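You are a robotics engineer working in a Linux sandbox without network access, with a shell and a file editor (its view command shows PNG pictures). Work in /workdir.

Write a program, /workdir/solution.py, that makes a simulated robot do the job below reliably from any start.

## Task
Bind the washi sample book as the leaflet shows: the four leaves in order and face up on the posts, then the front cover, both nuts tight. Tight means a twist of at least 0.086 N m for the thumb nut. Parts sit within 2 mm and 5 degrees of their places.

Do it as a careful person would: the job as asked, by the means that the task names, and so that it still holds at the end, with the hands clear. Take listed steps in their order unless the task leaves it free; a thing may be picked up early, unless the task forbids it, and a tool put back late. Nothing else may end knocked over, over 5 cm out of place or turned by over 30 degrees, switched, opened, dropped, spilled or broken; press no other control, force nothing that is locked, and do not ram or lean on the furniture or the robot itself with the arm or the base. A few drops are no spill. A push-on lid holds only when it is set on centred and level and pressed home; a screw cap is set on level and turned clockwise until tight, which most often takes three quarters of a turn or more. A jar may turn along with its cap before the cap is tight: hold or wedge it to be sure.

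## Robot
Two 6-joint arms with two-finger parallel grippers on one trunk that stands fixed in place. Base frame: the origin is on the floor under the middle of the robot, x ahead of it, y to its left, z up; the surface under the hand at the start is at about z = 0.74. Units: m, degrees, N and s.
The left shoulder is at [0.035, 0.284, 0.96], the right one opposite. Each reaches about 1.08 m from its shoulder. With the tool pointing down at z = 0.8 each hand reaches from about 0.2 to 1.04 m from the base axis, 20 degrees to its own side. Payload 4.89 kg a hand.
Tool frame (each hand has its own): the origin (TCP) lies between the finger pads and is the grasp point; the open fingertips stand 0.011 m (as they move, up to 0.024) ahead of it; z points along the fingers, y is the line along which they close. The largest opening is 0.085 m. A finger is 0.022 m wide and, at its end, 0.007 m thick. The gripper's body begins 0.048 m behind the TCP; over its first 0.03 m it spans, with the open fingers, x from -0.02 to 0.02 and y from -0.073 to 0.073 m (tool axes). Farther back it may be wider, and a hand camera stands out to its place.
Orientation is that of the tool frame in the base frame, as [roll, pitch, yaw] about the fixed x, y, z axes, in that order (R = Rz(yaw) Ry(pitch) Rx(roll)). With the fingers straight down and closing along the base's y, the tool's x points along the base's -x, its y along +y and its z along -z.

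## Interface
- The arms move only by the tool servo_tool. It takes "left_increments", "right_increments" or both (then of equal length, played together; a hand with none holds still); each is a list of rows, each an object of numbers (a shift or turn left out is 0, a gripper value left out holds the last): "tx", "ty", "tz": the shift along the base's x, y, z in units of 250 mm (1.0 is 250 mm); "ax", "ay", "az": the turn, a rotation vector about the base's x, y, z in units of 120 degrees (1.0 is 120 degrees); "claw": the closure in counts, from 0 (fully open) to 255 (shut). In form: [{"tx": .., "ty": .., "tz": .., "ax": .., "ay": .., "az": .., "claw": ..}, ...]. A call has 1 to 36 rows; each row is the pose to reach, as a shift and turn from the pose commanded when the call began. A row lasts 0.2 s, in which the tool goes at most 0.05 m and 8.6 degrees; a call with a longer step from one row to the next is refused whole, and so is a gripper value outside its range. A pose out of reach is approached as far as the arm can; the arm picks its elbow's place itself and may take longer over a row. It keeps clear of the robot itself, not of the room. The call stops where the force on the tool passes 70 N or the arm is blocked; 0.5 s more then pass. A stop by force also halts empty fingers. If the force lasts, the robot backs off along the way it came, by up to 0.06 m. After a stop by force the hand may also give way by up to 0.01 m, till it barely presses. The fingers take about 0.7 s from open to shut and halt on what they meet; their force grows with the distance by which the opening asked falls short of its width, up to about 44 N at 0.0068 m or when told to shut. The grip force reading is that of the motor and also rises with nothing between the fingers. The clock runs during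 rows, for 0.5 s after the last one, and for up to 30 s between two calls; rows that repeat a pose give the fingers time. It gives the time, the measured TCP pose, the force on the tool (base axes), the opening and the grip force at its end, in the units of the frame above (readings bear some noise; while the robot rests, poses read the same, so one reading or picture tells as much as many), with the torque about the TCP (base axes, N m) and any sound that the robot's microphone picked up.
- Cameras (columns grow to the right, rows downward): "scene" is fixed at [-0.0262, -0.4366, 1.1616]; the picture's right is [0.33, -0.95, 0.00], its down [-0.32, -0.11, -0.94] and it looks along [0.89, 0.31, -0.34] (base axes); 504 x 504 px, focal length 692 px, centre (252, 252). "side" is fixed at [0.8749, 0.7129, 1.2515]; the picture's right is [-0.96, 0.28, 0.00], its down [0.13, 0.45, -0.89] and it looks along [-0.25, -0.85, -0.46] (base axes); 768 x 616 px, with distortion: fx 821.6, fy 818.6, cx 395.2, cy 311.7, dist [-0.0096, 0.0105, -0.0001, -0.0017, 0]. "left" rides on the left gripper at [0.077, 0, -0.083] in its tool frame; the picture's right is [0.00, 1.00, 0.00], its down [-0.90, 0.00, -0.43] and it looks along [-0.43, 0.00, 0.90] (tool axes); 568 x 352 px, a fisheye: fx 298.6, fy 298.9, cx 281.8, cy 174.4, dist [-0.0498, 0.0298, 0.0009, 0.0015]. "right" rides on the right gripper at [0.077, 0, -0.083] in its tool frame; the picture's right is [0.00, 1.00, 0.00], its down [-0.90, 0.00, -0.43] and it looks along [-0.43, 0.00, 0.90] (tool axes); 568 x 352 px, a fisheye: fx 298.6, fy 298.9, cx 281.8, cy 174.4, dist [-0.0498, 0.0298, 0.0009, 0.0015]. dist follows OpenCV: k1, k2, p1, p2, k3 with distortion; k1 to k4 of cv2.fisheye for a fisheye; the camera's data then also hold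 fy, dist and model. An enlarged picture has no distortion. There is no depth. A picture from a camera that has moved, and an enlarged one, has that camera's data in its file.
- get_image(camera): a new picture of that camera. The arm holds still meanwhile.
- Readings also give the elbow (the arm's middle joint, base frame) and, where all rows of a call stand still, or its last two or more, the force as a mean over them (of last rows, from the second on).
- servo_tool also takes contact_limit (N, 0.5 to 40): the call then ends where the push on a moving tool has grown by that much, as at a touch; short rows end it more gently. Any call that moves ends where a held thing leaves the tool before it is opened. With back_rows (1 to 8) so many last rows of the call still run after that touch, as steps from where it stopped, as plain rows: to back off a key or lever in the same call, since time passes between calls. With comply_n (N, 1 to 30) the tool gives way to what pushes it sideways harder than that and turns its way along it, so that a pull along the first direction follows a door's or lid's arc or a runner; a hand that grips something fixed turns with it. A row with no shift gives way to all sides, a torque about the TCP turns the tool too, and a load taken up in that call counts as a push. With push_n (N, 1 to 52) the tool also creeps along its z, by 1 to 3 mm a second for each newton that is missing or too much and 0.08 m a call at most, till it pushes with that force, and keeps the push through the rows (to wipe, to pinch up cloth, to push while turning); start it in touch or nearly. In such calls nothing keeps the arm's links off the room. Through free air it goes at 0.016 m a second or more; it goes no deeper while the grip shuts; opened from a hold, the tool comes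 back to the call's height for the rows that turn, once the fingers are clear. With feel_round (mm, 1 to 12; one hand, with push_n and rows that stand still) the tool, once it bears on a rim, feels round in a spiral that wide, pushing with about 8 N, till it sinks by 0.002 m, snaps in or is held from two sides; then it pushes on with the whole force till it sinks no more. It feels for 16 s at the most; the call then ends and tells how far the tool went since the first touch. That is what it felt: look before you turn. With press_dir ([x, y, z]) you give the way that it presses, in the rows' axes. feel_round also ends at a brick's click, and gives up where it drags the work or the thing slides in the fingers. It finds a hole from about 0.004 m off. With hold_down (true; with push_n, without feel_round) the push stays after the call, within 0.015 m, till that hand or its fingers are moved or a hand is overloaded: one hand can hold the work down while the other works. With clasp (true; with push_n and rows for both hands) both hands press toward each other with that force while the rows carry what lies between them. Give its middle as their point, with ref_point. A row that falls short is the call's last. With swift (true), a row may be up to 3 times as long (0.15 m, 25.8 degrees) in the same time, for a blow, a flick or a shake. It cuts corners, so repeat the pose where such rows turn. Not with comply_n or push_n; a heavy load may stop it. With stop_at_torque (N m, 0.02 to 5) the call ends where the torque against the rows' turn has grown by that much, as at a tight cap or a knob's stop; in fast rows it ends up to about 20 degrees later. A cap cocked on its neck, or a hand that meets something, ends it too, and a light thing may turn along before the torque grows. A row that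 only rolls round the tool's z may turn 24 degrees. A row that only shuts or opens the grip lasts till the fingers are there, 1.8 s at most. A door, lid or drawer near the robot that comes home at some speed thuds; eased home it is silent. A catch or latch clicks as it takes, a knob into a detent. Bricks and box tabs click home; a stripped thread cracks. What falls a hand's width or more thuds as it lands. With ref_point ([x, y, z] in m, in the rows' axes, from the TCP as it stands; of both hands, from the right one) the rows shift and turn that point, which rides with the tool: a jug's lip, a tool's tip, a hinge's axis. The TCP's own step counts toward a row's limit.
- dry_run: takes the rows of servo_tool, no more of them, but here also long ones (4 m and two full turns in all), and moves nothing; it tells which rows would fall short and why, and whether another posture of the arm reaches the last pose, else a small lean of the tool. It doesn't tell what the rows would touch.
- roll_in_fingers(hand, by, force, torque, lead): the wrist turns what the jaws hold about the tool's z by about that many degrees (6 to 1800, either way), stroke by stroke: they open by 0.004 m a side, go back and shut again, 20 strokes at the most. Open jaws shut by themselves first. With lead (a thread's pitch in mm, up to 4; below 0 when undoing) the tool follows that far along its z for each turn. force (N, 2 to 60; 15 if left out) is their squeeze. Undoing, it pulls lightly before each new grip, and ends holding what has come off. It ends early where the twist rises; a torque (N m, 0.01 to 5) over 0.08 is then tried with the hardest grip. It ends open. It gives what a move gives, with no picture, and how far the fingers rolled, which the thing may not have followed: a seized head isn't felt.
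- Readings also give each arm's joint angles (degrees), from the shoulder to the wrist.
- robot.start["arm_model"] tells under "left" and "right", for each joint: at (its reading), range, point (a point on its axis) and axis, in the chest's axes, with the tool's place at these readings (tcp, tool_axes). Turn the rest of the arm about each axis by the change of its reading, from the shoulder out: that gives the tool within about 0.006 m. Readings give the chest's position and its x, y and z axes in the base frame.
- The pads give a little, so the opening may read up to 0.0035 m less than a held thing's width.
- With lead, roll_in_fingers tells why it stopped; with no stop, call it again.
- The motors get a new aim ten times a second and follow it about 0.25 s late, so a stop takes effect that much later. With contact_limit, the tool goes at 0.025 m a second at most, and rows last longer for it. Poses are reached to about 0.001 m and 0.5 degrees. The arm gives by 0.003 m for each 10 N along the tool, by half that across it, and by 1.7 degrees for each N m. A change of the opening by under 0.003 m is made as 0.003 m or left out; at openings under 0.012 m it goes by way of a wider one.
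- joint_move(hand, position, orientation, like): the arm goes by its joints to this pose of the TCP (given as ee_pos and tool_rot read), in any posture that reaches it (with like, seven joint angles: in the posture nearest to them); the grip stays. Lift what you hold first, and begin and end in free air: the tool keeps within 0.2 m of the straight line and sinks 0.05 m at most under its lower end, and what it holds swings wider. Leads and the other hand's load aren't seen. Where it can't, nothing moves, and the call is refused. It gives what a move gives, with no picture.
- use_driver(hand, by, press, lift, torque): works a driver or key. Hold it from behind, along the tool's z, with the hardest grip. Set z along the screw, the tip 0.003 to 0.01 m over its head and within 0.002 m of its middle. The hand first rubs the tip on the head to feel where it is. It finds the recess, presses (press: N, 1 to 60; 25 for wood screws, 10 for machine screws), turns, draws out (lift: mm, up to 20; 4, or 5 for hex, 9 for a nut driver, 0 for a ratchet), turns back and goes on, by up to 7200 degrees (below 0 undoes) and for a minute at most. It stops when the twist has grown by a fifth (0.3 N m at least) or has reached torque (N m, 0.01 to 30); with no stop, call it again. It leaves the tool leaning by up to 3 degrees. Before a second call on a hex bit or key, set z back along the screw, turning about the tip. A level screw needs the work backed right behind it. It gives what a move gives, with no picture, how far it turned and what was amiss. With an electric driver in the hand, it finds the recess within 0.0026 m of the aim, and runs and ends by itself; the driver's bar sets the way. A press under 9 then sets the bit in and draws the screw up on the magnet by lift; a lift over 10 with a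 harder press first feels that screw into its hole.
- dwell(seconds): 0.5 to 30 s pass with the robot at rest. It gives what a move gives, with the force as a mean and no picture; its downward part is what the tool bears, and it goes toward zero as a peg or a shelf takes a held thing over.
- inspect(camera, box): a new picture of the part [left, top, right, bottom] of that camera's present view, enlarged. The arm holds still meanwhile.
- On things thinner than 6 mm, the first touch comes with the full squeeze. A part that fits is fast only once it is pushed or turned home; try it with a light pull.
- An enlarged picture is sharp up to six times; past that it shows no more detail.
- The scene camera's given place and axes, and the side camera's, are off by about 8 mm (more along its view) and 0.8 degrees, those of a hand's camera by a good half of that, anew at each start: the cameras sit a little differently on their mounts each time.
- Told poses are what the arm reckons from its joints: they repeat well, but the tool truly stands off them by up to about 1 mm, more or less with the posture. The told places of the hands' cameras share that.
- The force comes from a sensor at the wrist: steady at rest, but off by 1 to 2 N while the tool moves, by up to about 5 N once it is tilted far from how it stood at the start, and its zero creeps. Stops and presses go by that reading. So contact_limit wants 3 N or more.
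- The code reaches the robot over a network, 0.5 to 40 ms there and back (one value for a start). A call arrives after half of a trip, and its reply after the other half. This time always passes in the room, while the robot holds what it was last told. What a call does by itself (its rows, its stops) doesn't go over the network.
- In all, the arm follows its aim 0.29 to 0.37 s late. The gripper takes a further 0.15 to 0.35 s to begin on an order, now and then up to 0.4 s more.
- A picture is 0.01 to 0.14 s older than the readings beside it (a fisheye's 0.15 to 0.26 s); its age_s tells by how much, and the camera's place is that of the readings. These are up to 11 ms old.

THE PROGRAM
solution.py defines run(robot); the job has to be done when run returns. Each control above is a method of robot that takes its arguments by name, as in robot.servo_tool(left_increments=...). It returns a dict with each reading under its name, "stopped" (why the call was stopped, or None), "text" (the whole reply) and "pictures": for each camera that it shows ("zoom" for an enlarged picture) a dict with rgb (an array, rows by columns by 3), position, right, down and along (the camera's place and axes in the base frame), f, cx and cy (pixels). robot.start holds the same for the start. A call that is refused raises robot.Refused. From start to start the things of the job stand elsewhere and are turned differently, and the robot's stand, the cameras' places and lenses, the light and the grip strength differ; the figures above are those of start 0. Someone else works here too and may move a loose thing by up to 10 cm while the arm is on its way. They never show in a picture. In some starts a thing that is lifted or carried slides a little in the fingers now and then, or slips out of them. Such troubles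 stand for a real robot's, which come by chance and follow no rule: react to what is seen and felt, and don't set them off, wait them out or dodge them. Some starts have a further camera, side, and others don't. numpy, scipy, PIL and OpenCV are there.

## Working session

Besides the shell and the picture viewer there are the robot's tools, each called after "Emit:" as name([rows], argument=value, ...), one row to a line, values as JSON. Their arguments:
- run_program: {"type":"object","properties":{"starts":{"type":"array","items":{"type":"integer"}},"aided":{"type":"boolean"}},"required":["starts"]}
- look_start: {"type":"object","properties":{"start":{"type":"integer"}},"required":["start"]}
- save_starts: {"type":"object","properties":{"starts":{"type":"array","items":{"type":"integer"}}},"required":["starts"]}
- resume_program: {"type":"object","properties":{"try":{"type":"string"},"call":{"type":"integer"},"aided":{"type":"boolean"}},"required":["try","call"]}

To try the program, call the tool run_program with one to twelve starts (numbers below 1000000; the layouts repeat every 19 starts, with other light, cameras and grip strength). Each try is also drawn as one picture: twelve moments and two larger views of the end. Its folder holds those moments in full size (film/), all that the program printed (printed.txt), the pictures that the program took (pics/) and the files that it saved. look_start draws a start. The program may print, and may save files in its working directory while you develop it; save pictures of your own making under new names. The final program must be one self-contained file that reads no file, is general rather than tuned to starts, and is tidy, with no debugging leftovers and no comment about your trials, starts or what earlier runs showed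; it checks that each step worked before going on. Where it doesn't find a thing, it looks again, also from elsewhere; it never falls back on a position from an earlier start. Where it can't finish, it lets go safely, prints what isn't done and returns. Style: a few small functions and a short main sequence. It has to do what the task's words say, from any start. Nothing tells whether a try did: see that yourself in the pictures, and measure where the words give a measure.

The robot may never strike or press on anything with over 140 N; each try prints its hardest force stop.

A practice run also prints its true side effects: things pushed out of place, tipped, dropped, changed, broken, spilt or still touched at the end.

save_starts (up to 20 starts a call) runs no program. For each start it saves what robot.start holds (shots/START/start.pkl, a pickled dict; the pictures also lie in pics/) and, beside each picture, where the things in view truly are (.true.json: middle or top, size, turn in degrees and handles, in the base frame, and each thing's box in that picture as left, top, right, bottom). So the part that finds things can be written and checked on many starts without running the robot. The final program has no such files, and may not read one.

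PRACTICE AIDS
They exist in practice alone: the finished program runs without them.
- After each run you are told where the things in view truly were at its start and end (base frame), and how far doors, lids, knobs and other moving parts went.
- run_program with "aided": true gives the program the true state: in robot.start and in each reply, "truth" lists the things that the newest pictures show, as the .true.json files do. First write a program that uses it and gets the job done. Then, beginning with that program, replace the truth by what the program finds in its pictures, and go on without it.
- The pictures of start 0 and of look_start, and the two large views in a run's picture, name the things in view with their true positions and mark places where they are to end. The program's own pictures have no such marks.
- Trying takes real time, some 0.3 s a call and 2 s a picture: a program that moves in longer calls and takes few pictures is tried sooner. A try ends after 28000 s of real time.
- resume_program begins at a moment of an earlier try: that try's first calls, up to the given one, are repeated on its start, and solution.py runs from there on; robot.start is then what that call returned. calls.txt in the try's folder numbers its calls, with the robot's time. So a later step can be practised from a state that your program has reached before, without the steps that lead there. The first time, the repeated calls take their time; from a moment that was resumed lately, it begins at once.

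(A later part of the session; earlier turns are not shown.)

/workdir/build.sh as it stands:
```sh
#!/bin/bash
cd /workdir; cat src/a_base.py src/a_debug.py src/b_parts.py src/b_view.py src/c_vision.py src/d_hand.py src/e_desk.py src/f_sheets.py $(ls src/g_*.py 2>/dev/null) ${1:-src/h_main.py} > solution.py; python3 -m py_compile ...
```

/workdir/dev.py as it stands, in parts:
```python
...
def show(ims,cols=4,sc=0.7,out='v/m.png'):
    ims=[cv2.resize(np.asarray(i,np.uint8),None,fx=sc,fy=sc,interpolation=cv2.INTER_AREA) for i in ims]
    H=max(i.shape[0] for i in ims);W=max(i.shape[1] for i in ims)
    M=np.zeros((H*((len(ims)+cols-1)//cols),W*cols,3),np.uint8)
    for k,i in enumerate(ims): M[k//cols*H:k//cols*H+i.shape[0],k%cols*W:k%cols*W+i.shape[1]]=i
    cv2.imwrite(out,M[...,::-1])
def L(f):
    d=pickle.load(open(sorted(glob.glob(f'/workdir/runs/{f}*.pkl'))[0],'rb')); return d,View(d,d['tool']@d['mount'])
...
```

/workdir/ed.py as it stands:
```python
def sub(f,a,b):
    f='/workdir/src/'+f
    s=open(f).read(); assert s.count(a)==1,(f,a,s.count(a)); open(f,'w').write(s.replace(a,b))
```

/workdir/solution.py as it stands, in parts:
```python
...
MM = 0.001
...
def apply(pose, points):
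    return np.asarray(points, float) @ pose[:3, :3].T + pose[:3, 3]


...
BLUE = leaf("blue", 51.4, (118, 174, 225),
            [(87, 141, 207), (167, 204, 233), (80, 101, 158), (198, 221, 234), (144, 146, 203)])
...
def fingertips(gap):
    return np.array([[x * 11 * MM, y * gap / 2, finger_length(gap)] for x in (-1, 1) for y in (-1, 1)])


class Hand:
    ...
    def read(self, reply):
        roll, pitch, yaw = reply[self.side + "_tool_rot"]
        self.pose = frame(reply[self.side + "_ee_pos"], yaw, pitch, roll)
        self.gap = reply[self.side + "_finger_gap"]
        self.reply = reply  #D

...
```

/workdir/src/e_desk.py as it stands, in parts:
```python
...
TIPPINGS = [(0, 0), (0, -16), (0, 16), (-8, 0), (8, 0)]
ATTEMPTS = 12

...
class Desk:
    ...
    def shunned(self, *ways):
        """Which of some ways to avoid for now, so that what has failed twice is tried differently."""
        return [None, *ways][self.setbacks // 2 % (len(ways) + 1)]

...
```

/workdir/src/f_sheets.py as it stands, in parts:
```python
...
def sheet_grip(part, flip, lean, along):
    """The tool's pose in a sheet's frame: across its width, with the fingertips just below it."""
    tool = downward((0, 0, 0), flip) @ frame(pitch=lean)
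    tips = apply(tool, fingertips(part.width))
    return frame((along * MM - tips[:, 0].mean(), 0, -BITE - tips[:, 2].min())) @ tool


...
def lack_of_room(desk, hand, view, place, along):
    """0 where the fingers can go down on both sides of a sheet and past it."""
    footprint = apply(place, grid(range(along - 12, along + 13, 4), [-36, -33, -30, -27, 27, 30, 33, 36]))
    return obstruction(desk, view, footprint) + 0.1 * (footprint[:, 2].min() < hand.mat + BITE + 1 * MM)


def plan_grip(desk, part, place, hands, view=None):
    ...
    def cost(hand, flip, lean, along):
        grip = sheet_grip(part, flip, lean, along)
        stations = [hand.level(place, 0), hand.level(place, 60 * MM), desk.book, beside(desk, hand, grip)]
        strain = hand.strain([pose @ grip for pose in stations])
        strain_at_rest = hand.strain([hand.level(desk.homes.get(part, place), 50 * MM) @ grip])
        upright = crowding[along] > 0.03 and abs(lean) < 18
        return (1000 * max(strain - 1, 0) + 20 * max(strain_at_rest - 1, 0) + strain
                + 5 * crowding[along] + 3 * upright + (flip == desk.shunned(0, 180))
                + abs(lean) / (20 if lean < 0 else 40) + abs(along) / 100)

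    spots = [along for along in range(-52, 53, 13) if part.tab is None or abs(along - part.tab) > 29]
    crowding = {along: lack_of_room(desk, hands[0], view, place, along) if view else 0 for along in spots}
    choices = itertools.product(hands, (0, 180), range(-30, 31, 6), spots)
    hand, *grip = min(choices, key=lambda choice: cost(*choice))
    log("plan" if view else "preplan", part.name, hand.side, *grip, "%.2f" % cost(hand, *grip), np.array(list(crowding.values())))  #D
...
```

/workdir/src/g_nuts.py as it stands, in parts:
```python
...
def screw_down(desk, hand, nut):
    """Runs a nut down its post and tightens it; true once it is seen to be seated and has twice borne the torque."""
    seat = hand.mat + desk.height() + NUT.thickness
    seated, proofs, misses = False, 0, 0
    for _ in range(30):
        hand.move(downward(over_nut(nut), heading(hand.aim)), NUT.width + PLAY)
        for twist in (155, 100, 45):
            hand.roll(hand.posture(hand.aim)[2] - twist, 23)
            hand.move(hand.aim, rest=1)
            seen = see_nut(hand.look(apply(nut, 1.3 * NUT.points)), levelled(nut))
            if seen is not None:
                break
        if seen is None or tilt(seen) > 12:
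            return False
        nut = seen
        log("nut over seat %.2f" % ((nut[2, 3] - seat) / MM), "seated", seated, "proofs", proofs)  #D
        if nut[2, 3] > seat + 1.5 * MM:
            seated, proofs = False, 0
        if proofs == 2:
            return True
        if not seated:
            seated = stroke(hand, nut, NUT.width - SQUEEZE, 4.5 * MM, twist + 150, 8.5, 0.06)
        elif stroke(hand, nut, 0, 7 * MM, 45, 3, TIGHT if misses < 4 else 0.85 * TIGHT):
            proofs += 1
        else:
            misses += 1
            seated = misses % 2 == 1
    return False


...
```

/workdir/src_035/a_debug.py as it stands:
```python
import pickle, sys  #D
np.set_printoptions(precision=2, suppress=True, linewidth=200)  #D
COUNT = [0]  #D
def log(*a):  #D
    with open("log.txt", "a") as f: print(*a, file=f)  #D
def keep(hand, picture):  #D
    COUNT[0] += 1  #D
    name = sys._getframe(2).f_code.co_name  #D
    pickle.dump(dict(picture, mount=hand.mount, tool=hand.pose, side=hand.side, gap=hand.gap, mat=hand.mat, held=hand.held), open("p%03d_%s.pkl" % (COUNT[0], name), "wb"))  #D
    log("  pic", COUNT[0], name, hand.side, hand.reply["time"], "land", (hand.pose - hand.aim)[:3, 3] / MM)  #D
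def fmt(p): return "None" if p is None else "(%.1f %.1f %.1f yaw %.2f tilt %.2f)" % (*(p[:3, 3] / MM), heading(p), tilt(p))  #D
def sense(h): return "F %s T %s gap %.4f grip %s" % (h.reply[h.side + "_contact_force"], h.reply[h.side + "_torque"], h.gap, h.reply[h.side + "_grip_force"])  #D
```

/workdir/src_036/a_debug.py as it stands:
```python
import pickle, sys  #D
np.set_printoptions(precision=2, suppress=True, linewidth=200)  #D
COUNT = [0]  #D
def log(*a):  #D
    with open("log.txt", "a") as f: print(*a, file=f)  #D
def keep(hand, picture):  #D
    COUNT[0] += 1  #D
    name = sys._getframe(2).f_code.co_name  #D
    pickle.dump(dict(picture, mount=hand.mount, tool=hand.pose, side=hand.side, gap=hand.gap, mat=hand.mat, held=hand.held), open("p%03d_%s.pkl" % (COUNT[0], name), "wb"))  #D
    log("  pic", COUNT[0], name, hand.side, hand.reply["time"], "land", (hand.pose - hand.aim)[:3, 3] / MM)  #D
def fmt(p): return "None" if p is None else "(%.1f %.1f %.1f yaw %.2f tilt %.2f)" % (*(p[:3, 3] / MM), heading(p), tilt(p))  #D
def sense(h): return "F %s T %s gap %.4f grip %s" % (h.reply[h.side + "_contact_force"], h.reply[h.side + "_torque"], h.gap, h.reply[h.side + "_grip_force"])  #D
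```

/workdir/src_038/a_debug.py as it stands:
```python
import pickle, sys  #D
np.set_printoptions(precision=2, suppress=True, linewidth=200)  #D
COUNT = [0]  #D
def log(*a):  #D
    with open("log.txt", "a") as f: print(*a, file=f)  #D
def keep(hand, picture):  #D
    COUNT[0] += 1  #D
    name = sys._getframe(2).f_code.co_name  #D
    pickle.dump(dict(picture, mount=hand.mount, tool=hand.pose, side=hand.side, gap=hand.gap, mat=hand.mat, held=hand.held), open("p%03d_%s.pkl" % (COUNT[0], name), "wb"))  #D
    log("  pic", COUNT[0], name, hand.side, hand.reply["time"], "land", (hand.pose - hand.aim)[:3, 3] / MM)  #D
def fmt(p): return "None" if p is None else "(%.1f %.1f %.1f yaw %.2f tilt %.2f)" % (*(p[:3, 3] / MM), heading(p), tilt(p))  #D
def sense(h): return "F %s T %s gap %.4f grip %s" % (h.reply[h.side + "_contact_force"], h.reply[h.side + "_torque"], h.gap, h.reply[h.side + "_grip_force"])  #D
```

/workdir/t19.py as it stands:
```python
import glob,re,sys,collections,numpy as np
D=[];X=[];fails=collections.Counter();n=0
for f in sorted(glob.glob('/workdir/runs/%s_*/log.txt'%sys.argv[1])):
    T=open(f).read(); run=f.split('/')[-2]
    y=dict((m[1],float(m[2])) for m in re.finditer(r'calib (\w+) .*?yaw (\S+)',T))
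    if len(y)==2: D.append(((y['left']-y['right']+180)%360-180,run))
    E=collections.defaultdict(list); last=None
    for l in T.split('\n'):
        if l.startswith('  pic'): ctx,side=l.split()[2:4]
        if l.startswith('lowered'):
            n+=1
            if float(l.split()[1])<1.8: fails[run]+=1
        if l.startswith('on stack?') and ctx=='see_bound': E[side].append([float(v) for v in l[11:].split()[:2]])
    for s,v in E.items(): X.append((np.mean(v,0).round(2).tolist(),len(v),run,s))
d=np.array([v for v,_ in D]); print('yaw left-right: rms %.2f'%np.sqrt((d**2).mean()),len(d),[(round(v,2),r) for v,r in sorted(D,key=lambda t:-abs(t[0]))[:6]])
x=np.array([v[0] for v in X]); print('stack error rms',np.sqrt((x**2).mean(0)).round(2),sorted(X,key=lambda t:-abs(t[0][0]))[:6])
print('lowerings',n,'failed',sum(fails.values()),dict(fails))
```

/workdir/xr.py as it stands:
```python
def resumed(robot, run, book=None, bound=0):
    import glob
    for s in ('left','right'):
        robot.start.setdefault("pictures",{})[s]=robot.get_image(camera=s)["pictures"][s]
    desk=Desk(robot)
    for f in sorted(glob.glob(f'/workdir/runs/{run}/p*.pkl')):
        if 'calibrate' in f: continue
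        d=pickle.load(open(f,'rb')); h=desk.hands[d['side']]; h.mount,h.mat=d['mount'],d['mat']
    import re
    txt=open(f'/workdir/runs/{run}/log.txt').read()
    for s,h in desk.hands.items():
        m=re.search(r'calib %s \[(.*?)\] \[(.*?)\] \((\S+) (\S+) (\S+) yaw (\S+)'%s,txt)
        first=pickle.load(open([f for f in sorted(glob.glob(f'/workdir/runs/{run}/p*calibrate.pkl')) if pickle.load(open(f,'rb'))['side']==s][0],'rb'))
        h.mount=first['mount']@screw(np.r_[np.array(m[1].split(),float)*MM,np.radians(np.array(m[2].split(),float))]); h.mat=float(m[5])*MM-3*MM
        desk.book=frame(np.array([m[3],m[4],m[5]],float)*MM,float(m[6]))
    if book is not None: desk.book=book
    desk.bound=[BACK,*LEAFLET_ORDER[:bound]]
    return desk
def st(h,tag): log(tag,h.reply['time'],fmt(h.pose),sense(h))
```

View /workdir/runs/039_start29/film.png

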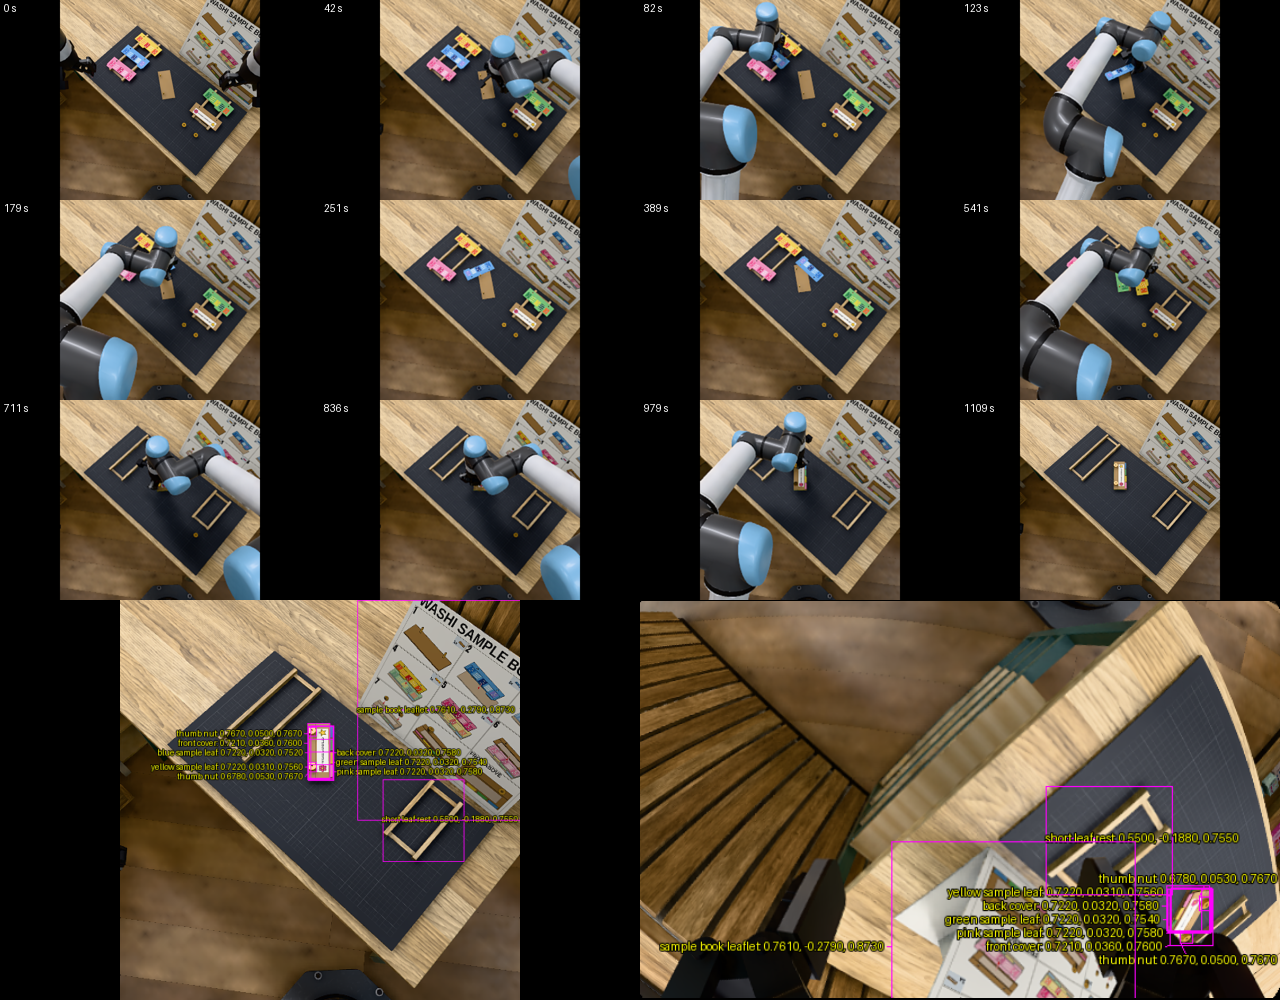

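```bash
cd /workdir && cat dev.py; ls runs/039_start29/*.pkl | sed -n 12,50p | xargs -n1 basename | tr '\n' ' '; grep -n 'plan blue\|gripped sheet\|PUSH\|STOP\|book (' runs/039_start29/log.txt | head -70 | cut -c1-170
```

```text
import pickle,time,glob,os,sys
for f in ('a_base','b_parts','b_view','c_vision'): exec(open(f'/workdir/src/{f}.py').read())
np.set_printoptions(precision=2,suppress=True,linewidth=200)
PARTS={'back':BACK,'blue':BLUE,'green':GREEN,'yellow':YELLOW,'pink':PINK,'front':FRONT,'thumb':NUT}
def load(s,n,run='005',seat=np.eye(4)):
    d=pickle.load(open(f'/workdir/runs/{run}_start{s}/{n}.pkl','rb')); return d,View(d,seat)
def tpose(t):
    k=t['name'].split()[0]
    z={'back':.751}.get(k,t['foot_top_z'][1])
    return frame([*t['centre'][:2],z],t['yaw'])@frame((0,0.004*(k not in('front','thumb')),0))
def overlay(v,P,pose,img=None,col=(255,0,0)):
    img=np.ascontiguousarray(v.picture['rgb']).copy() if img is None else img
    for p in v.project(apply(pose,P.points)):
        if np.all(abs(p)<5000): cv2.circle(img,tuple(np.round(p*16).astype(int).tolist()),14,col,-1,cv2.LINE_AA,4)
    return img
def show(ims,cols=4,sc=0.7,out='v/m.png'):
    ims=[cv2.resize(np.asarray(i,np.uint8),None,fx=sc,fy=sc,interpolation=cv2.INTER_AREA) for i in ims]
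    H=max(i.shape[0] for i in ims);W=max(i.shape[1] for i in ims)
    M=np.zeros((H*((len(ims)+cols-1)//cols),W*cols,3),np.uint8)
    for k,i in enumerate(ims): M[k//cols*H:k//cols*H+i.shape[0],k%cols*W:k%cols*W+i.shape[1]]=i
    cv2.imwrite(out,M[...,::-1])
def L(f):
    d=pickle.load(open(sorted(glob.glob(f'/workdir/runs/{f}*.pkl'))[0],'rb')); return d,View(d,d['tool']@d['mount'])
def fmt(p): return "None" if p is None else "(%.1f %.1f %.1f yaw %.2f tilt %.2f)" % (*(p[:3, 3] / MM), heading(p), tilt(p))
def crop(v,tip,found=None,half=7*MM,step=0.06*MM,r=1.5*MM):
    i=np.clip(v.plan(frame(tip),half,step),0,255).astype(np.uint8)
    if found is not None:
        c=(found-tip)[:2]/step+len(i)//2
        cv2.circle(i,tuple(np.round(c*16).astype(int).tolist()),int(r/step*16),(255,0,0),1,cv2.LINE_AA,4)
    return i
p012_survey.pkl p013_find_sheet.pkl p014_check_book.pkl p015_survey.pkl p016_find_sheet.pkl p017_check_book.pkl p018_survey.pkl p019_survey.pkl p020_find_sheet.pkl p021_check_book.pkl p022_survey.pkl p023_find_sheet.pkl p024_check_book.pkl p025_survey.pkl p026_find_sheet.pkl p027_check_book.pkl p028_survey.pkl p029_find_sheet.pkl p030_check_book.pkl p031_survey.pkl p032_check_book.pkl p033_find_sheet.pkl p034_check_book.pkl p035_survey.pkl p036_find_sheet.pkl p037_thread_sheet.pkl p038_check_book.pkl p039_survey.pkl p040_find_sheet.pkl p041_thread_sheet.pkl p042_see_bound.pkl p043_survey.pkl p044_survey.pkl p045_find_sheet.pkl p046_thread_sheet.pkl p047_see_bound.pkl p048_find_sheet.pkl p049_thread_sheet.pkl p050_see_bound.pkl 10:   STOP left 23.6 stopped in row 17 (left hand): the force on the tool changed by as much as was asked; the commanded pose now l off [ 0.23  0.04 24.4 ] F [-0.7, 0.8, 
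23:   STOP right 55.2 stopped in row 17 (right hand): the force on the tool changed by as much as was asked; the commanded pose now  off [ 0.27  0.5  24.4 ] F [-0.3, 0.5,
32:preplan blue leaf left 0 0 0 0.95 [0 0 0 0 0 0]
36:preplan blue leaf left 0 0 0 0.95 [0 0 0 0 0 0]
37:gripped sheet 0.0 F [-0.4, 0.3, 0.8] T [-0.04, -0.05, 0.0] gap 0.0500 grip 20.1
38:   STOP left 88.2 stopped in row 18 (left hand): the held thing left the tool; the commanded pose is now the measured one off [64.68 87.01  0.12] F [0.1, 0.5, 0.3] T [
45:  book (677.7 9.5 751.1 yaw 6.94 tilt 0.00) -> (677.7 9.7 751.2 yaw 6.84 tilt 0.00)
49:preplan blue leaf left 0 0 0 0.95 [0 0 0 0 0 0]
61:plan blue leaf left 0 18 -52 3.25 [0.26 0.44 0.6  0.67 0.97 0.91]
62:   STOP left 120.7 stopped in row 4 (left hand): the held thing left the tool; the commanded pose is now the measured one off [ 0.58 -0.56  3.36] F [0.6, 1.0, 1.3] T [
63:gripped sheet -3.6 F [0.6, 1.0, 1.3] T [-0.16, -0.06, 0.03] gap 0.0420 grip 0.5
64:PUSH [ 0. 25.  0.] -0.5
71:  book (677.7 9.7 751.2 yaw 6.84 tilt 0.00) -> (677.7 9.7 751.1 yaw 6.87 tilt 0.00)
78:preplan blue leaf left 180 0 0 0.90 [0 0 0 0 0 0]
90:plan blue leaf left 180 18 -52 3.24 [0.26 0.37 0.47 1.03 1.48 1.4 ]
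91:   STOP left 165.4 stopped in row 10 (left hand): the force on the tool changed by as much as was asked; the commanded pose now l off [0.65 0.27 3.46] F [0.1, 0.4, 1.3
92:gripped sheet -3.3 F [-1.4, -0.1, 4.1] T [0.04, -0.09, 0.02] gap 0.0436 grip 1.1
93:PUSH [ 0. 25.  0.] -0.4
100:  book (677.7 9.7 751.1 yaw 6.87 tilt 0.00) -> (677.8 9.2 751.2 yaw 6.86 tilt 0.00)
104:preplan blue leaf left 180 0 0 0.90 [0 0 0 0 0 0]
108:plan blue leaf left 180 18 -52 2.97 [0.21 0.46 0.6  1.47 1.6  1.46]
109:   STOP left 211.4 stopped in row 10 (left hand): the force on the tool changed by as much as was asked; the commanded pose now l off [0.83 0.52 3.17] F [-0.4, -0.1, 
110:gripped sheet -2.4 F [-1.8, -0.4, 3.5] T [-0.03, -0.04, 0.04] gap 0.0476 grip 1.5
111:   STOP left 225.5 stopped in row 12 (left hand): the force on the tool changed by as much as was asked; the commanded pose now l off [ 0.09 -0.21  6.75] F [0.3, 0.5,
112:PUSH [ 0. 25.  0.] 6.7
113:PUSH [70.  0.  0.] 0.7
120:  book (677.8 9.2 751.2 yaw 6.86 tilt 0.00) -> (678.8 9.3 751.2 yaw 6.93 tilt 0.00)
124:preplan blue leaf left 180 0 0 0.90 [0 0 0 0 0 0]
128:plan blue leaf left 180 18 -52 3.24 [0.26 0.47 0.6  1.36 1.6  1.46]
129:   STOP left 266.9 stopped in row 10 (left hand): the force on the tool changed by as much as was asked; the commanded pose now l off [0.2  0.34 4.14] F [0.0, -0.1, 0
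130:gripped sheet -2.8 F [-1.1, 0.3, 2.8] T [-0.11, 0.08, -0.03] gap 0.0472 grip 0.9
131:   STOP left 281.0 stopped in row 12 (left hand): the force on the tool changed by as much as was asked; the commanded pose now l off [ 0.3  -0.21  6.47] F [-0.4, 0.1
132:PUSH [ 0. 25.  0.] 6.5
133:PUSH [70.  0.  0.] 0.7
140:  book (678.8 9.3 751.2 yaw 6.93 tilt 0.00) -> (680.2 9.9 751.2 yaw 6.93 tilt 0.00)
144:preplan blue leaf left 180 0 0 0.90 [0 0 0 0 0 0]
148:plan blue leaf left 180 18 -52 3.06 [0.23 0.42 0.6  0.99 1.6  1.53]
149:   STOP left 318.3 stopped in row 10 (left hand): the force on the tool changed by as much as was asked; the commanded pose now l off [0.52 0.13 3.87] F [-1.0, 0.2, 1
150:gripped sheet -3.6 F [-1.5, -0.5, 3.0] T [-0.09, -0.03, 0.02] gap 0.0464 grip 1.1
151:PUSH [ 0. 25.  0.] 0.0
163:preplan blue leaf left 0 0 0 0.95 [0 0 0 0 0 0]
167:plan blue leaf left 0 -18 -52 2.87 [0.1  0.26 0.51 0.64 0.6  0.6 ]
168:gripped sheet -0.0 F [-0.4, 0.5, 4.3] T [-0.06, 0.05, -0.04] gap 0.0500 grip 16.0
169:   STOP left 381.1 stopped in row 15 (left hand): the held thing left the tool; the commanded pose is now the measured one off [13.04  7.71 -0.54] F [-0.9, 0.6, 0.5] 
176:  book (680.2 9.9 751.2 yaw 6.93 tilt 0.00) -> (712.6 26.5 751.4 yaw 6.92 tilt 0.00)
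180:preplan blue leaf left 0 0 0 0.95 [0 0 0 0 0 0]
184:plan blue leaf left 0 18 -39 2.37 [0.1  0.12 0.33 0.55 0.6  0.6 ]
185:gripped sheet -0.0 F [-1.5, 0.0, 5.8] T [-0.04, 0.07, 0.0] gap 0.0500 grip 17.0
191:  book (712.6 26.5 751.4 yaw 6.92 tilt 0.00) -> (712.0 26.6 751.1 yaw 6.55 tilt 0.00)
193:   STOP left 421.4 stopped in row 7 (left hand): the held thing left the tool; the commanded pose is now the measured one off [-0.12 -1.4   0.84] F [0.4, 0.0, 0.1] T 
201:preplan blue leaf left 180 0 0 0.90 [0 0 0 0 0 0]
205:plan blue leaf left 0 18 0 4.39 [1.6  1.6  0.85 0.6  0.6  0.6 ]
207:gripped sheet -0.8 F [0.1, 0.6, 0.9] T [-0.11, 0.03, -0.06] gap 0.0492 grip 19.6
213:  book (712.0 26.6 751.1 yaw 6.55 tilt 0.00) -> (712.1 26.3 750.9 yaw 6.61 tilt 0.00)
232:gripped sheet 0.0 F [-1.3, 0.1, 0.6] T [0.02, -0.21, -0.02] gap 0.0500 grip 20.9
238:  book (712.1 26.3 750.9 yaw 6.61 tilt 0.00) -> (712.4 26.3 750.9 yaw 6.59 tilt 0.00)
251:gripped sheet 0.0 F [-0.3, 0.7, 0.7] T [-0.11, -0.05, -0.02] gap 0.0500 grip 19.9
257:  book (712.4 26.3 750.9 yaw 6.59 tilt 0.00) -> (712.4 25.9 751.2 yaw 6.68 tilt 0.00)
270:gripped sheet 0.0 F [-0.8, 0.8, 0.7] T [-0.09, -0.14, -0.02] gap 0.0500 grip 20.6
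276:  book (712.4 25.9 751.2 yaw 6.68 tilt 0.00) -> (712.4 26.0 751.6 yaw 6.63 tilt 0.00)
291:gripped sheet 0.0 F [-0.6, 0.3, 0.9] T [-0.04, -0.12, -0.01] gap 0.0500 grip 20.2
297:  book (712.4 26.0 751.6 yaw 6.63 tilt 0.00) -> (713.3 25.5 751.3 yaw 6.42 tilt 0.00)
300:   STOP left 609.7 stopped in row 6 (left hand): the force on the tool changed by as much as was asked; the commanded pose now li off [ 0.23 -0.29  6.16] F [-0.8, 0.4
307:  book (713.3 25.5 751.3 yaw 6.42 tilt 0.00) -> (712.8 25.8 751.4 yaw 6.76 tilt 0.00)
311:   STOP left 620.9 stopped in row 7 (left hand): the force on the tool changed by as much as was asked; the commanded pose now li off [-0.03 -0.28  6.36] F [-0.6, 0.6
318:  book (712.8 25.8 751.4 yaw 6.76 tilt 0.00) -> (712.9 25.8 751.6 yaw 6.75 tilt 0.00)
337:  book (712.9 25.8 751.6 yaw 6.75 tilt 0.00) -> (712.3 26.0 750.8 yaw 6.78 tilt 0.00)
344:   STOP right 668.2 stopped in row 6 (right hand): the force on the tool changed by as much as was asked; the commanded pose now l off [0.43 2.39 4.23] F [0.2, 0.6, 1
385:   STOP right 830.1 stopped in row 5 (right hand): the torque grew by the amount asked; the commanded pose is now the measured one off [0.55 1.61 3.92] F [-0.4, 1.0, 
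391:   STOP right 843.9 stopped in row 11 (right hand): the torque grew by the amount asked; the commanded pose is now the measured on off [0.32 0.09 6.44] F [-0.4, 0.8, 
```

```bash
cd /workdir && python3 - <<'E'
from dev import *
ims=[]
for n in (16,20,23,26,29,33,36,40):
    d,v=L('039_start29/p%03d'%n)
    i=np.asarray(d['rgb']); s=420/max(i.shape[:2]); ims.append(cv2.resize(i,None,fx=s,fy=s,interpolation=cv2.INTER_AREA))
show(ims,4,0.8)
E
```

```text
(no output)
```

View /workdir/v/m.png

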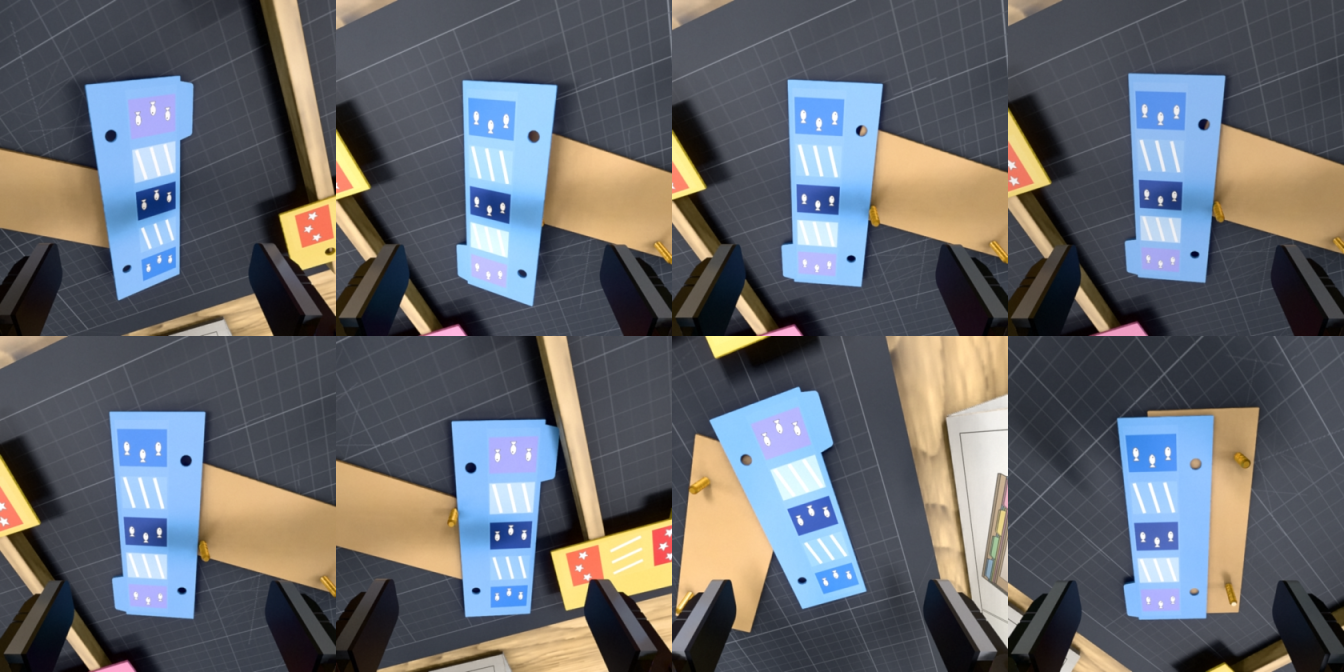

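```bash
cd /workdir && cat slippy.py; echo -----; cat e6.py | head -60; echo ----; cat e2.py | head -30
```

```text
class Slippy:
    """Practice only: opens the fingers at a random moment of a carry."""
    def __init__(self, robot, chance, names, span=70):
        self.robot, self.chance, self.names, self.span = robot, chance, names, span
        self.rng = np.random.default_rng(int(abs(robot.start["left_ee_pos"][0]) * 1e4) + SEED)
        self.left, self.claw = None, {}
    def __getattr__(self, name): return getattr(self.robot, name)
    def servo_tool(self, **kw):
        key = next(k for k in kw if k.endswith("_increments")); rows = kw[key]
        stack, f = [], sys._getframe()
        while f: stack.append(f.f_code.co_name); f = f.f_back
        if "claw" in rows[0]:
            self.claw[key] = rows[0]["claw"]; self.left = None
            if "take" in stack and any(n in stack for n in self.names) and self.rng.random() < self.chance: self.left = int(self.rng.integers(6, self.span))
        elif self.left is not None and "put_back" not in stack:
            if self.left < len(rows) and "contact_limit" not in kw:
                k = self.left; self.left = None
                rows = [dict(r) for r in rows[:k + 3]]; rows[k]["claw"] = max(self.claw[key] - 40, 0)
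                self.robot.servo_tool(**{key: rows})
                reply = dict(self.robot.servo_tool(**{key: [dict(claw=self.claw[key])] * 3}))
                reply["stopped"] = "DROP the held thing left the tool"
                return reply
            self.left = max(self.left - len(rows), 0) if "contact_limit" not in kw else None
        return self.robot.servo_tool(**kw)
-----
SEED=5
exec(open('/workdir/slippy.py').read())
exec(open('/workdir/xr.py').read())
def run(robot):
    desk=resumed(Slippy(robot,0.8,['pick_nut'],48),RUN,bound=5)
    check_book(desk,desk.book)
    try:
        for hole in HOLES: fasten(desk,hole)
        print('done')
    except (Unfinished, robot.Refused) as trouble:
        print("Not finished:", trouble); log('! ',trouble)
    for hand in desk.hands.values():
        hand.put_back(); hand.park()
RUN='024_start2'
----
SEED=0
exec(open('/workdir/slippy.py').read())
ATTEMPTS=12
def run(robot):
    desk = Desk(Slippy(robot,0.6,['pick_sheet'],55))
    try:
        prepare(desk)
        for part in LEAFLET_ORDER:
            bind(desk, part)
        print("done")
    except (Unfinished, robot.Refused) as trouble:
        print("Not finished:", trouble); log('! ',trouble)
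    for hand in desk.hands.values():
        hand.put_back()
        hand.park()
```

```bash
cd /workdir && python3 - <<'E'
from ed import sub
sub('f_sheets.py','''        upright = crowding[along] > 0.03 and abs(lean) < 18
        return (1000 * max(strain - 1, 0) + 20 * max(strain_at_rest - 1, 0) + strain
                + 5 * crowding[along] + 3 * upright + (flip == desk.shunned(0, 180))
                + abs(lean) / (20 if lean < 0 else 40) + abs(along) / 100)

    spots = [along for along in range(-52, 53, 13) if part.tab is None or abs(along - part.tab) > 29]
    crowding = {along: lack_of_room(desk, hands[0], view, place, along) if view else 0 for along in spots}
''','''        upright = crowding[along] > 0.03 and abs(lean) < 18
        low_corner = along - 13 * np.sign(round(grip[2, 0] * grip[0, 0], 3))
        return (1000 * max(strain - 1, 0) + 20 * max(strain_at_rest - 1, 0) + strain
                + 3 * crowding[along] + 2 * crowding[low_corner] + 3 * upright + (flip == desk.shunned(0, 180))
                + abs(lean) / (20 if lean < 0 else 40) + abs(along) / 100)

    spots = [along for along in range(-52, 53, 13) if part.tab is None or abs(along - part.tab) > 29]
    crowding = {along: lack_of_room(desk, hands[0], view, place, along) if view else 0 for along in range(-65, 66, 13)}
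''')
sub('g_nuts.py','seat + 1.5 * MM','seat + 2.5 * MM')
sub('e_desk.py','ATTEMPTS = 12','ATTEMPTS = 18')
E
sed -i 's/^SEED=0/SEED=11/; /^ATTEMPTS=12/d' e2.py; ./build.sh e2.py
python3 - <<'E'
import numpy as np
exec(open('/workdir/solution.py').read().split("SEED=11")[0])
for flip in (0,180):
  for lean in (-18,0,18):
    g=sheet_grip(BLUE,flip,lean,-52); t=apply(g,fingertips(0.05)); print(flip,lean,(t[t[:,2].argmin(),0]/MM).round(1), -52-13*np.sign(round(g[2,0]*g[0,0],3)))
E
```

```text
1209 solution.py
0 -18 -41.5 -39.0
0 0 -63.0 -52.0
0 18 -62.5 -65.0
180 -18 -62.5 -65.0
180 0 -41.0 -52.0
180 18 -41.5 -39.0
```

Emit:
run_program(starts=[0,2,4,6,8,11,15,17])

```text
start 0: the program ran to its end; ended at 542 s after 236 calls; force stops 0; side effects: none; picture: runs/040_start0/film.png
truly, at the start (base frame, m): back cover middle [0.761, -0.013, 0.758], turned 112.0 degrees; blue sample leaf middle [0.883, 0.059, 0.763], turned -134.0 degrees; green sample leaf middle [0.633, -0.3, 0.763], turned -139.0 degrees; yellow sample leaf middle [0.946, -0.005, 0.763], turned -138.0 degrees; pink sample leaf middle [0.821, 0.124, 0.763], turned -133.0 degrees; front cover middle [0.573, -0.239, 0.763], turned -134.0 degrees; thumb nut middle [0.543, -0.143, 0.753], turned -136.0 degrees; thumb nut middle [0.496, -0.188, 0.753], turned -136.0 degrees; sample book leaflet middle [0.846, -0.359, 0.873], turned -131.0 degrees; short leaf rest middle [0.604, -0.271, 0.755], turned -136.0 degrees; black work mat middle [0.704, -0.064, 0.744], turned -136.0 degrees; long leaf rest middle [0.886, 0.056, 0.755], turned -136.0 degrees
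truly, at the end (base frame, m): back cover middle [0.761, -0.013, 0.758], turned 112.0 degrees; blue sample leaf middle [0.761, -0.013, 0.752], turned 112.0 degrees; green sample leaf middle [0.761, -0.013, 0.754], turned 112.0 degrees; yellow sample leaf middle [0.761, -0.013, 0.756], turned 112.0 degrees; pink sample leaf middle [0.761, -0.013, 0.758], turned 112.0 degrees; front cover middle [0.758, -0.015, 0.761], turned 111.0 degrees; thumb nut middle [0.543, -0.143, 0.753], turned -136.0 degrees; thumb nut middle [0.496, -0.188, 0.753], turned -136.0 degrees; short leaf rest middle [0.604, -0.271, 0.755], turned -136.0 degrees
done

start 2: the program ran to its end; ended at 339 s after 159 calls; force stops 0; side effects: none; picture: runs/040_start2/film.png
truly, at the start (base frame, m): back cover middle [0.646, 0.006, 0.758], turned -7.0 degrees; blue sample leaf middle [0.814, 0.126, 0.763], turned -133.0 degrees; green sample leaf middle [0.57, -0.238, 0.763], turned -138.0 degrees; yellow sample leaf middle [0.878, 0.063, 0.763], turned -137.0 degrees; pink sample leaf middle [0.75, 0.19, 0.763], turned -132.0 degrees; front cover middle [0.509, -0.177, 0.763], turned -133.0 degrees; thumb nut middle [0.478, -0.065, 0.753], turned 26.0 degrees; thumb nut middle [0.448, -0.105, 0.753], turned 162.0 degrees; long leaf rest middle [0.817, 0.124, 0.755], turned -135.0 degrees; short leaf rest middle [0.541, -0.209, 0.755], turned -135.0 degrees; black work mat middle [0.636, 0.0, 0.744], turned -135.0 degrees; sample book leaflet middle [0.841, -0.241, 0.873], turned -138.0 degrees
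truly, at the end (base frame, m): back cover middle [0.646, 0.006, 0.758], turned -7.0 degrees; blue sample leaf middle [0.646, 0.006, 0.752], turned -7.0 degrees; green sample leaf middle [0.646, 0.006, 0.754], turned -7.0 degrees; yellow sample leaf middle [0.646, 0.006, 0.756], turned -7.0 degrees; pink sample leaf middle [0.646, 0.005, 0.758], turned -7.0 degrees; front cover middle [0.646, 0.01, 0.76], turned -7.0 degrees; thumb nut middle [0.478, -0.065, 0.753], turned 26.0 degrees; thumb nut middle [0.448, -0.105, 0.753], turned 162.0 degrees; short leaf rest middle [0.541, -0.209, 0.755], turned -135.0 degrees
done

start 4: the program ran to its end; ended at 524 s after 231 calls; force stops 0; side effects: none; picture: runs/040_start4/film.png
truly, at the start (base frame, m): back cover middle [0.738, 0.021, 0.758], turned -4.0 degrees; blue sample leaf middle [0.889, 0.151, 0.763], turned -133.0 degrees; green sample leaf middle [0.646, -0.214, 0.763], turned -138.0 degrees; yellow sample leaf middle [0.953, 0.088, 0.763], turned -137.0 degrees; pink sample leaf middle [0.825, 0.214, 0.763], turned -132.0 degrees; front cover middle [0.585, -0.153, 0.763], turned -133.0 degrees; thumb nut middle [0.559, -0.032, 0.753], turned 105.0 degrees; thumb nut middle [0.507, -0.104, 0.753], turned -135.0 degrees; short leaf rest middle [0.617, -0.185, 0.755], turned -135.0 degrees; sample book leaflet middle [0.948, -0.227, 0.873], turned -138.0 degrees; black work mat middle [0.712, 0.024, 0.744], turned -135.0 degrees; long leaf rest middle [0.892, 0.148, 0.755], turned -135.0 degrees
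truly, at the end (base frame, m): back cover middle [0.738, 0.021, 0.758], turned -4.0 degrees; blue sample leaf middle [0.738, 0.021, 0.752], turned -3.0 degrees; green sample leaf middle [0.738, 0.022, 0.754], turned -4.0 degrees; yellow sample leaf middle [0.739, 0.021, 0.756], turned -4.0 degrees; pink sample leaf middle [0.738, 0.021, 0.758], turned -4.0 degrees; front cover middle [0.738, 0.024, 0.76], turned -4.0 degrees; thumb nut middle [0.559, -0.032, 0.753], turned 105.0 degrees; thumb nut middle [0.507, -0.104, 0.753], turned -135.0 degrees; short leaf rest middle [0.617, -0.185, 0.755], turned -135.0 degrees
done

start 6: the program ran to its end; ended at 317 s after 169 calls; force stops 0; side effects: none; picture: runs/040_start6/film.png
truly, at the start (base frame, m): back cover middle [0.661, -0.075, 0.758], turned -154.0 degrees; blue sample leaf middle [0.814, 0.056, 0.763], turned -133.0 degrees; green sample leaf middle [0.57, -0.308, 0.763], turned -138.0 degrees; yellow sample leaf middle [0.878, -0.008, 0.763], turned -137.0 degrees; pink sample leaf middle [0.75, 0.119, 0.763], turned -132.0 degrees; front cover middle [0.509, -0.248, 0.763], turned -133.0 degrees; thumb nut middle [0.46, -0.154, 0.753], turned -83.0 degrees; thumb nut middle [0.431, -0.198, 0.753], turned -135.0 degrees; sample book leaflet middle [0.836, -0.287, 0.873], turned -135.0 degrees; short leaf rest middle [0.541, -0.279, 0.755], turned -135.0 degrees; black work mat middle [0.636, -0.071, 0.744], turned -135.0 degrees; long leaf rest middle [0.817, 0.053, 0.755], turned -135.0 degrees
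truly, at the end (base frame, m): back cover middle [0.661, -0.075, 0.758], turned -154.0 degrees; blue sample leaf middle [0.661, -0.076, 0.752], turned -153.0 degrees; green sample leaf middle [0.66, -0.075, 0.754], turned -153.0 degrees; yellow sample leaf middle [0.66, -0.075, 0.756], turned -153.0 degrees; pink sample leaf middle [0.66, -0.076, 0.758], turned -154.0 degrees; front cover middle [0.663, -0.078, 0.76], turned -154.0 degrees; thumb nut middle [0.46, -0.154, 0.753], turned -83.0 degrees; thumb nut middle [0.431, -0.198, 0.753], turned -135.0 degrees; short leaf rest middle [0.541, -0.279, 0.755], turned -135.0 degrees
done

start 8: the program ran to its end; ended at 506 s after 240 calls; force stops 0; side effects: none; picture: runs/040_start8/film.png
truly, at the start (base frame, m): back cover middle [0.672, 0.024, 0.758], turned -134.0 degrees; blue sample leaf middle [0.836, 0.165, 0.763], turned -132.0 degrees; green sample leaf middle [0.598, -0.203, 0.763], turned -137.0 degrees; yellow sample leaf middle [0.9, 0.102, 0.763], turned -136.0 degrees; pink sample leaf middle [0.771, 0.227, 0.763], turned -131.0 degrees; front cover middle [0.536, -0.144, 0.763], turned -132.0 degrees; thumb nut middle [0.484, -0.041, 0.753], turned 134.0 degrees; thumb nut middle [0.461, -0.076, 0.753], turned 98.0 degrees; short leaf rest middle [0.569, -0.175, 0.755], turned -134.0 degrees; sample book leaflet middle [0.894, -0.165, 0.873], turned -133.0 degrees; long leaf rest middle [0.839, 0.162, 0.755], turned -134.0 degrees; black work mat middle [0.66, 0.035, 0.744], turned -134.0 degrees
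truly, at the end (base frame, m): back cover middle [0.672, 0.024, 0.758], turned -134.0 degrees; blue sample leaf middle [0.672, 0.023, 0.752], turned -134.0 degrees; green sample leaf middle [0.672, 0.023, 0.754], turned -134.0 degrees; yellow sample leaf middle [0.672, 0.023, 0.756], turned -134.0 degrees; pink sample leaf middle [0.672, 0.024, 0.758], turned -133.0 degrees; front cover middle [0.674, 0.021, 0.76], turned -134.0 degrees; thumb nut middle [0.484, -0.041, 0.753], turned 134.0 degrees; thumb nut middle [0.461, -0.077, 0.753], turned 98.0 degrees; short leaf rest middle [0.569, -0.175, 0.755], turned -134.0 degrees
done

start 11: the program ran to its end; ended at 400 s after 183 calls; force stops 0; side effects: none; picture: runs/040_start11/film.png
truly, at the start (base frame, m): back cover middle [0.649, -0.058, 0.758], turned 138.0 degrees; blue sample leaf middle [0.786, 0.037, 0.763], turned -134.0 degrees; green sample leaf middle [0.537, -0.324, 0.763], turned -139.0 degrees; yellow sample leaf middle [0.849, -0.028, 0.763], turned -138.0 degrees; pink sample leaf middle [0.723, 0.101, 0.763], turned -133.0 degrees; front cover middle [0.477, -0.263, 0.763], turned -134.0 degrees; thumb nut middle [0.447, -0.167, 0.753], turned -136.0 degrees; thumb nut middle [0.422, -0.202, 0.753], turned 35.0 degrees; short leaf rest middle [0.509, -0.295, 0.755], turned -136.0 degrees; black work mat middle [0.607, -0.088, 0.744], turned -136.0 degrees; long leaf rest middle [0.789, 0.034, 0.755], turned -136.0 degrees; sample book leaflet middle [0.903, -0.264, 0.873], turned -144.0 degrees
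truly, at the end (base frame, m): back cover middle [0.649, -0.058, 0.758], turned 138.0 degrees; blue sample leaf middle [0.649, -0.058, 0.752], turned 138.0 degrees; green sample leaf middle [0.649, -0.058, 0.754], turned 138.0 degrees; yellow sample leaf middle [0.65, -0.058, 0.756], turned 138.0 degrees; pink sample leaf middle [0.649, -0.059, 0.758], turned 138.0 degrees; front cover middle [0.647, -0.061, 0.76], turned 138.0 degrees; thumb nut middle [0.447, -0.167, 0.753], turned -136.0 degrees; thumb nut middle [0.422, -0.202, 0.753], turned 35.0 degrees; short leaf rest middle [0.509, -0.295, 0.755], turned -136.0 degrees
done

start 15: the program ran to its end; ended at 344 s after 171 calls; force stops 0; side effects: none; picture: runs/040_start15/film.png
truly, at the start (base frame, m): back cover middle [0.655, 0.007, 0.758], turned -135.0 degrees; blue sample leaf middle [0.82, 0.145, 0.763], turned -133.0 degrees; green sample leaf middle [0.578, -0.219, 0.763], turned -138.0 degrees; yellow sample leaf middle [0.884, 0.082, 0.763], turned -137.0 degrees; pink sample leaf middle [0.756, 0.209, 0.763], turned -132.0 degrees; front cover middle [0.517, -0.159, 0.763], turned -133.0 degrees; thumb nut middle [0.484, -0.064, 0.753], turned -135.0 degrees; thumb nut middle [0.46, -0.111, 0.753], turned -136.0 degrees; short leaf rest middle [0.549, -0.191, 0.755], turned -135.0 degrees; sample book leaflet middle [0.917, -0.172, 0.873], turned -129.0 degrees; black work mat middle [0.643, 0.018, 0.744], turned -135.0 degrees; long leaf rest middle [0.823, 0.143, 0.755], turned -135.0 degrees
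truly, at the end (base frame, m): back cover middle [0.655, 0.007, 0.758], turned -135.0 degrees; blue sample leaf middle [0.655, 0.007, 0.752], turned -134.0 degrees; green sample leaf middle [0.655, 0.007, 0.754], turned -134.0 degrees; yellow sample leaf middle [0.655, 0.007, 0.756], turned -134.0 degrees; pink sample leaf middle [0.654, 0.006, 0.758], turned -134.0 degrees; front cover middle [0.657, 0.004, 0.76], turned -135.0 degrees; thumb nut middle [0.484, -0.064, 0.753], turned -135.0 degrees; thumb nut middle [0.46, -0.111, 0.753], turned -136.0 degrees; short leaf rest middle [0.549, -0.191, 0.755], turned -135.0 degrees
done

start 17: the program ran to its end; ended at 490 s after 220 calls; force stops 0; side effects: none; picture: runs/040_start17/film.png
truly, at the start (base frame, m): back cover middle [0.709, 0.031, 0.758], turned -125.0 degrees; blue sample leaf middle [0.849, 0.162, 0.763], turned -133.0 degrees; green sample leaf middle [0.605, -0.202, 0.763], turned -138.0 degrees; yellow sample leaf middle [0.913, 0.098, 0.763], turned -137.0 degrees; pink sample leaf middle [0.785, 0.225, 0.763], turned -132.0 degrees; front cover middle [0.544, -0.141, 0.763], turned -133.0 degrees; thumb nut middle [0.513, -0.046, 0.753], turned -135.0 degrees; thumb nut middle [0.484, -0.094, 0.753], turned -73.0 degrees; short leaf rest middle [0.576, -0.173, 0.755], turned -135.0 degrees; black work mat middle [0.672, 0.035, 0.744], turned -135.0 degrees; sample book leaflet middle [0.899, -0.157, 0.873], turned -133.0 degrees; long leaf rest middle [0.852, 0.159, 0.755], turned -135.0 degrees
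truly, at the end (base frame, m): back cover middle [0.709, 0.031, 0.758], turned -125.0 degrees; blue sample leaf middle [0.709, 0.031, 0.752], turned -125.0 degrees; green sample leaf middle [0.709, 0.032, 0.754], turned -125.0 degrees; yellow sample leaf middle [0.708, 0.031, 0.756], turned -125.0 degrees; pink sample leaf middle [0.709, 0.031, 0.758], turned -125.0 degrees; front cover middle [0.712, 0.028, 0.76], turned -125.0 degrees; thumb nut middle [0.513, -0.046, 0.753], turned -135.0 degrees; thumb nut middle [0.484, -0.094, 0.753], turned -73.0 degrees; short leaf rest middle [0.576, -0.173, 0.755], turned -135.0 degrees
done
```

```bash
cd /workdir; python3 t19.py 040; ./st.sh $(cd runs; ls -d 040_*) | cut -c1-700; ./build.sh; cp -r src src_040
```

```text
yaw left-right: rms 0.13 8 [(-0.28, '040_start6'), (0.18, '040_start4'), (-0.08, '040_start8'), (0.06, '040_start11'), (0.06, '040_start15'), (-0.06, '040_start17')]
stack error rms [0.36 0.26] [([0.7, 0.6], 1, '040_start6', 'left'), ([-0.6, 0.4], 1, '040_start15', 'right'), ([-0.5, 0.0], 1, '040_start4', 'left'), ([0.45, 0.05], 4, '040_start15', 'left'), ([-0.3, -0.13], 3, '040_start11', 'right'), ([0.3, -0.23], 3, '040_start2', 'left')]
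lowerings 43 failed 5 {'040_start15': 1, '040_start6': 3, '040_start8': 1}
== 040_start0
call(0.47) calr(0.38) SLIP@100.5 R | blue l180/18@-26 low14.3 slide(-0,2,3deg) low12.5 low13.5 SLIP@250.5 R | pink l180/0@26 R SLIP@344.1 R | pink l180/18@-13 R low7.5 SLIP@451.0 R | front l180/0@0 SLIP@491.9 R | front l180/18@52 low8.0
== 040_start11
call(0.34) calr(0.2) SLIP@87.0 R | blue r180/18@0 SLIP@126.3 MISS PUSH[0.-30.0.]0.2 R | blue r180/18@0 R SLIP@178.3 | blue r180/18@13 R low14.1 low12.4 low10.3 low8.6 low7.7
== 040_start15
call(0.59) calr(0.27) SLIP@92.3 R | blue l0/18@0 low16.8 low12.0 low11.0 low1.2 low9.0 SLIP@280.2 R | front l0/0@0 low6.5
== 040_start17
call(0.27) calr(0.41) SLIP@92.0 R | blue l180/18@0 SLIP@138.5 R | blue l180/18@0 R low14.7 SLIP@266.1 R | green r0/0@-52 low12.6 low10.6 SLIP@364.5 R | pink l0/18@0 low10.9 SLIP@449.2 low5.8 R
== 040_start2
call(0.28) calr(0.25) SLIP@97.1 low11.7 R slide(-0,4,5deg) low13.8 low10.0 SLIP@199.0 R | pink l0/18@0 low11.8 SLIP@292.0 R | front r180/18@0 low9.2
== 040_start4
call(0.34) calr(0.24) SLIP@89.7 R | blue l180/-18@13 MISS PUSH[0.25.0.]-0.3 R | blue l180/-18@0 SLIP@163.4 R SLIP@216.7 R SLIP@267.3 R | yellow l180/12@13 SLIP@304.7 low8.4 R SLIP@350.4 R | pink l180/0@39 low8.1 SLIP@413.7 R | front r0/18@52 MISS PUSH[0.25.0.]11.1 PUSH[-70.0.0.]0.1 R | front r180/-18@52 low9.3
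== 040_start6
call(0.43) calr(0.19) SLIP@88.8 R | blue r0/-18@0 low-0.3 low17.3 low1.2 low13.4 low1.2 low10.1 low7.6 low7.8
== 040_start8
call(0.42) calr(0.16) SLIP@86.2 R | blue l0/0@0 low0.7 low13.3 SLIP@166.4 R | green r0/0@-26 R SLIP@228.8 R low13.1 SLIP@303.4 R | yellow l180/18@13 low13.8 slide(2,-4,3deg) low3.0 slide(-0,3,0deg) SLIP@402.0 R | front l0/18@0 SLIP@433.1 MISS PUSH[0.25.0.]10.0 PUSH[70.0.0.]0.7 R | front l180/18@0 low9.2
1214 solution.py
```

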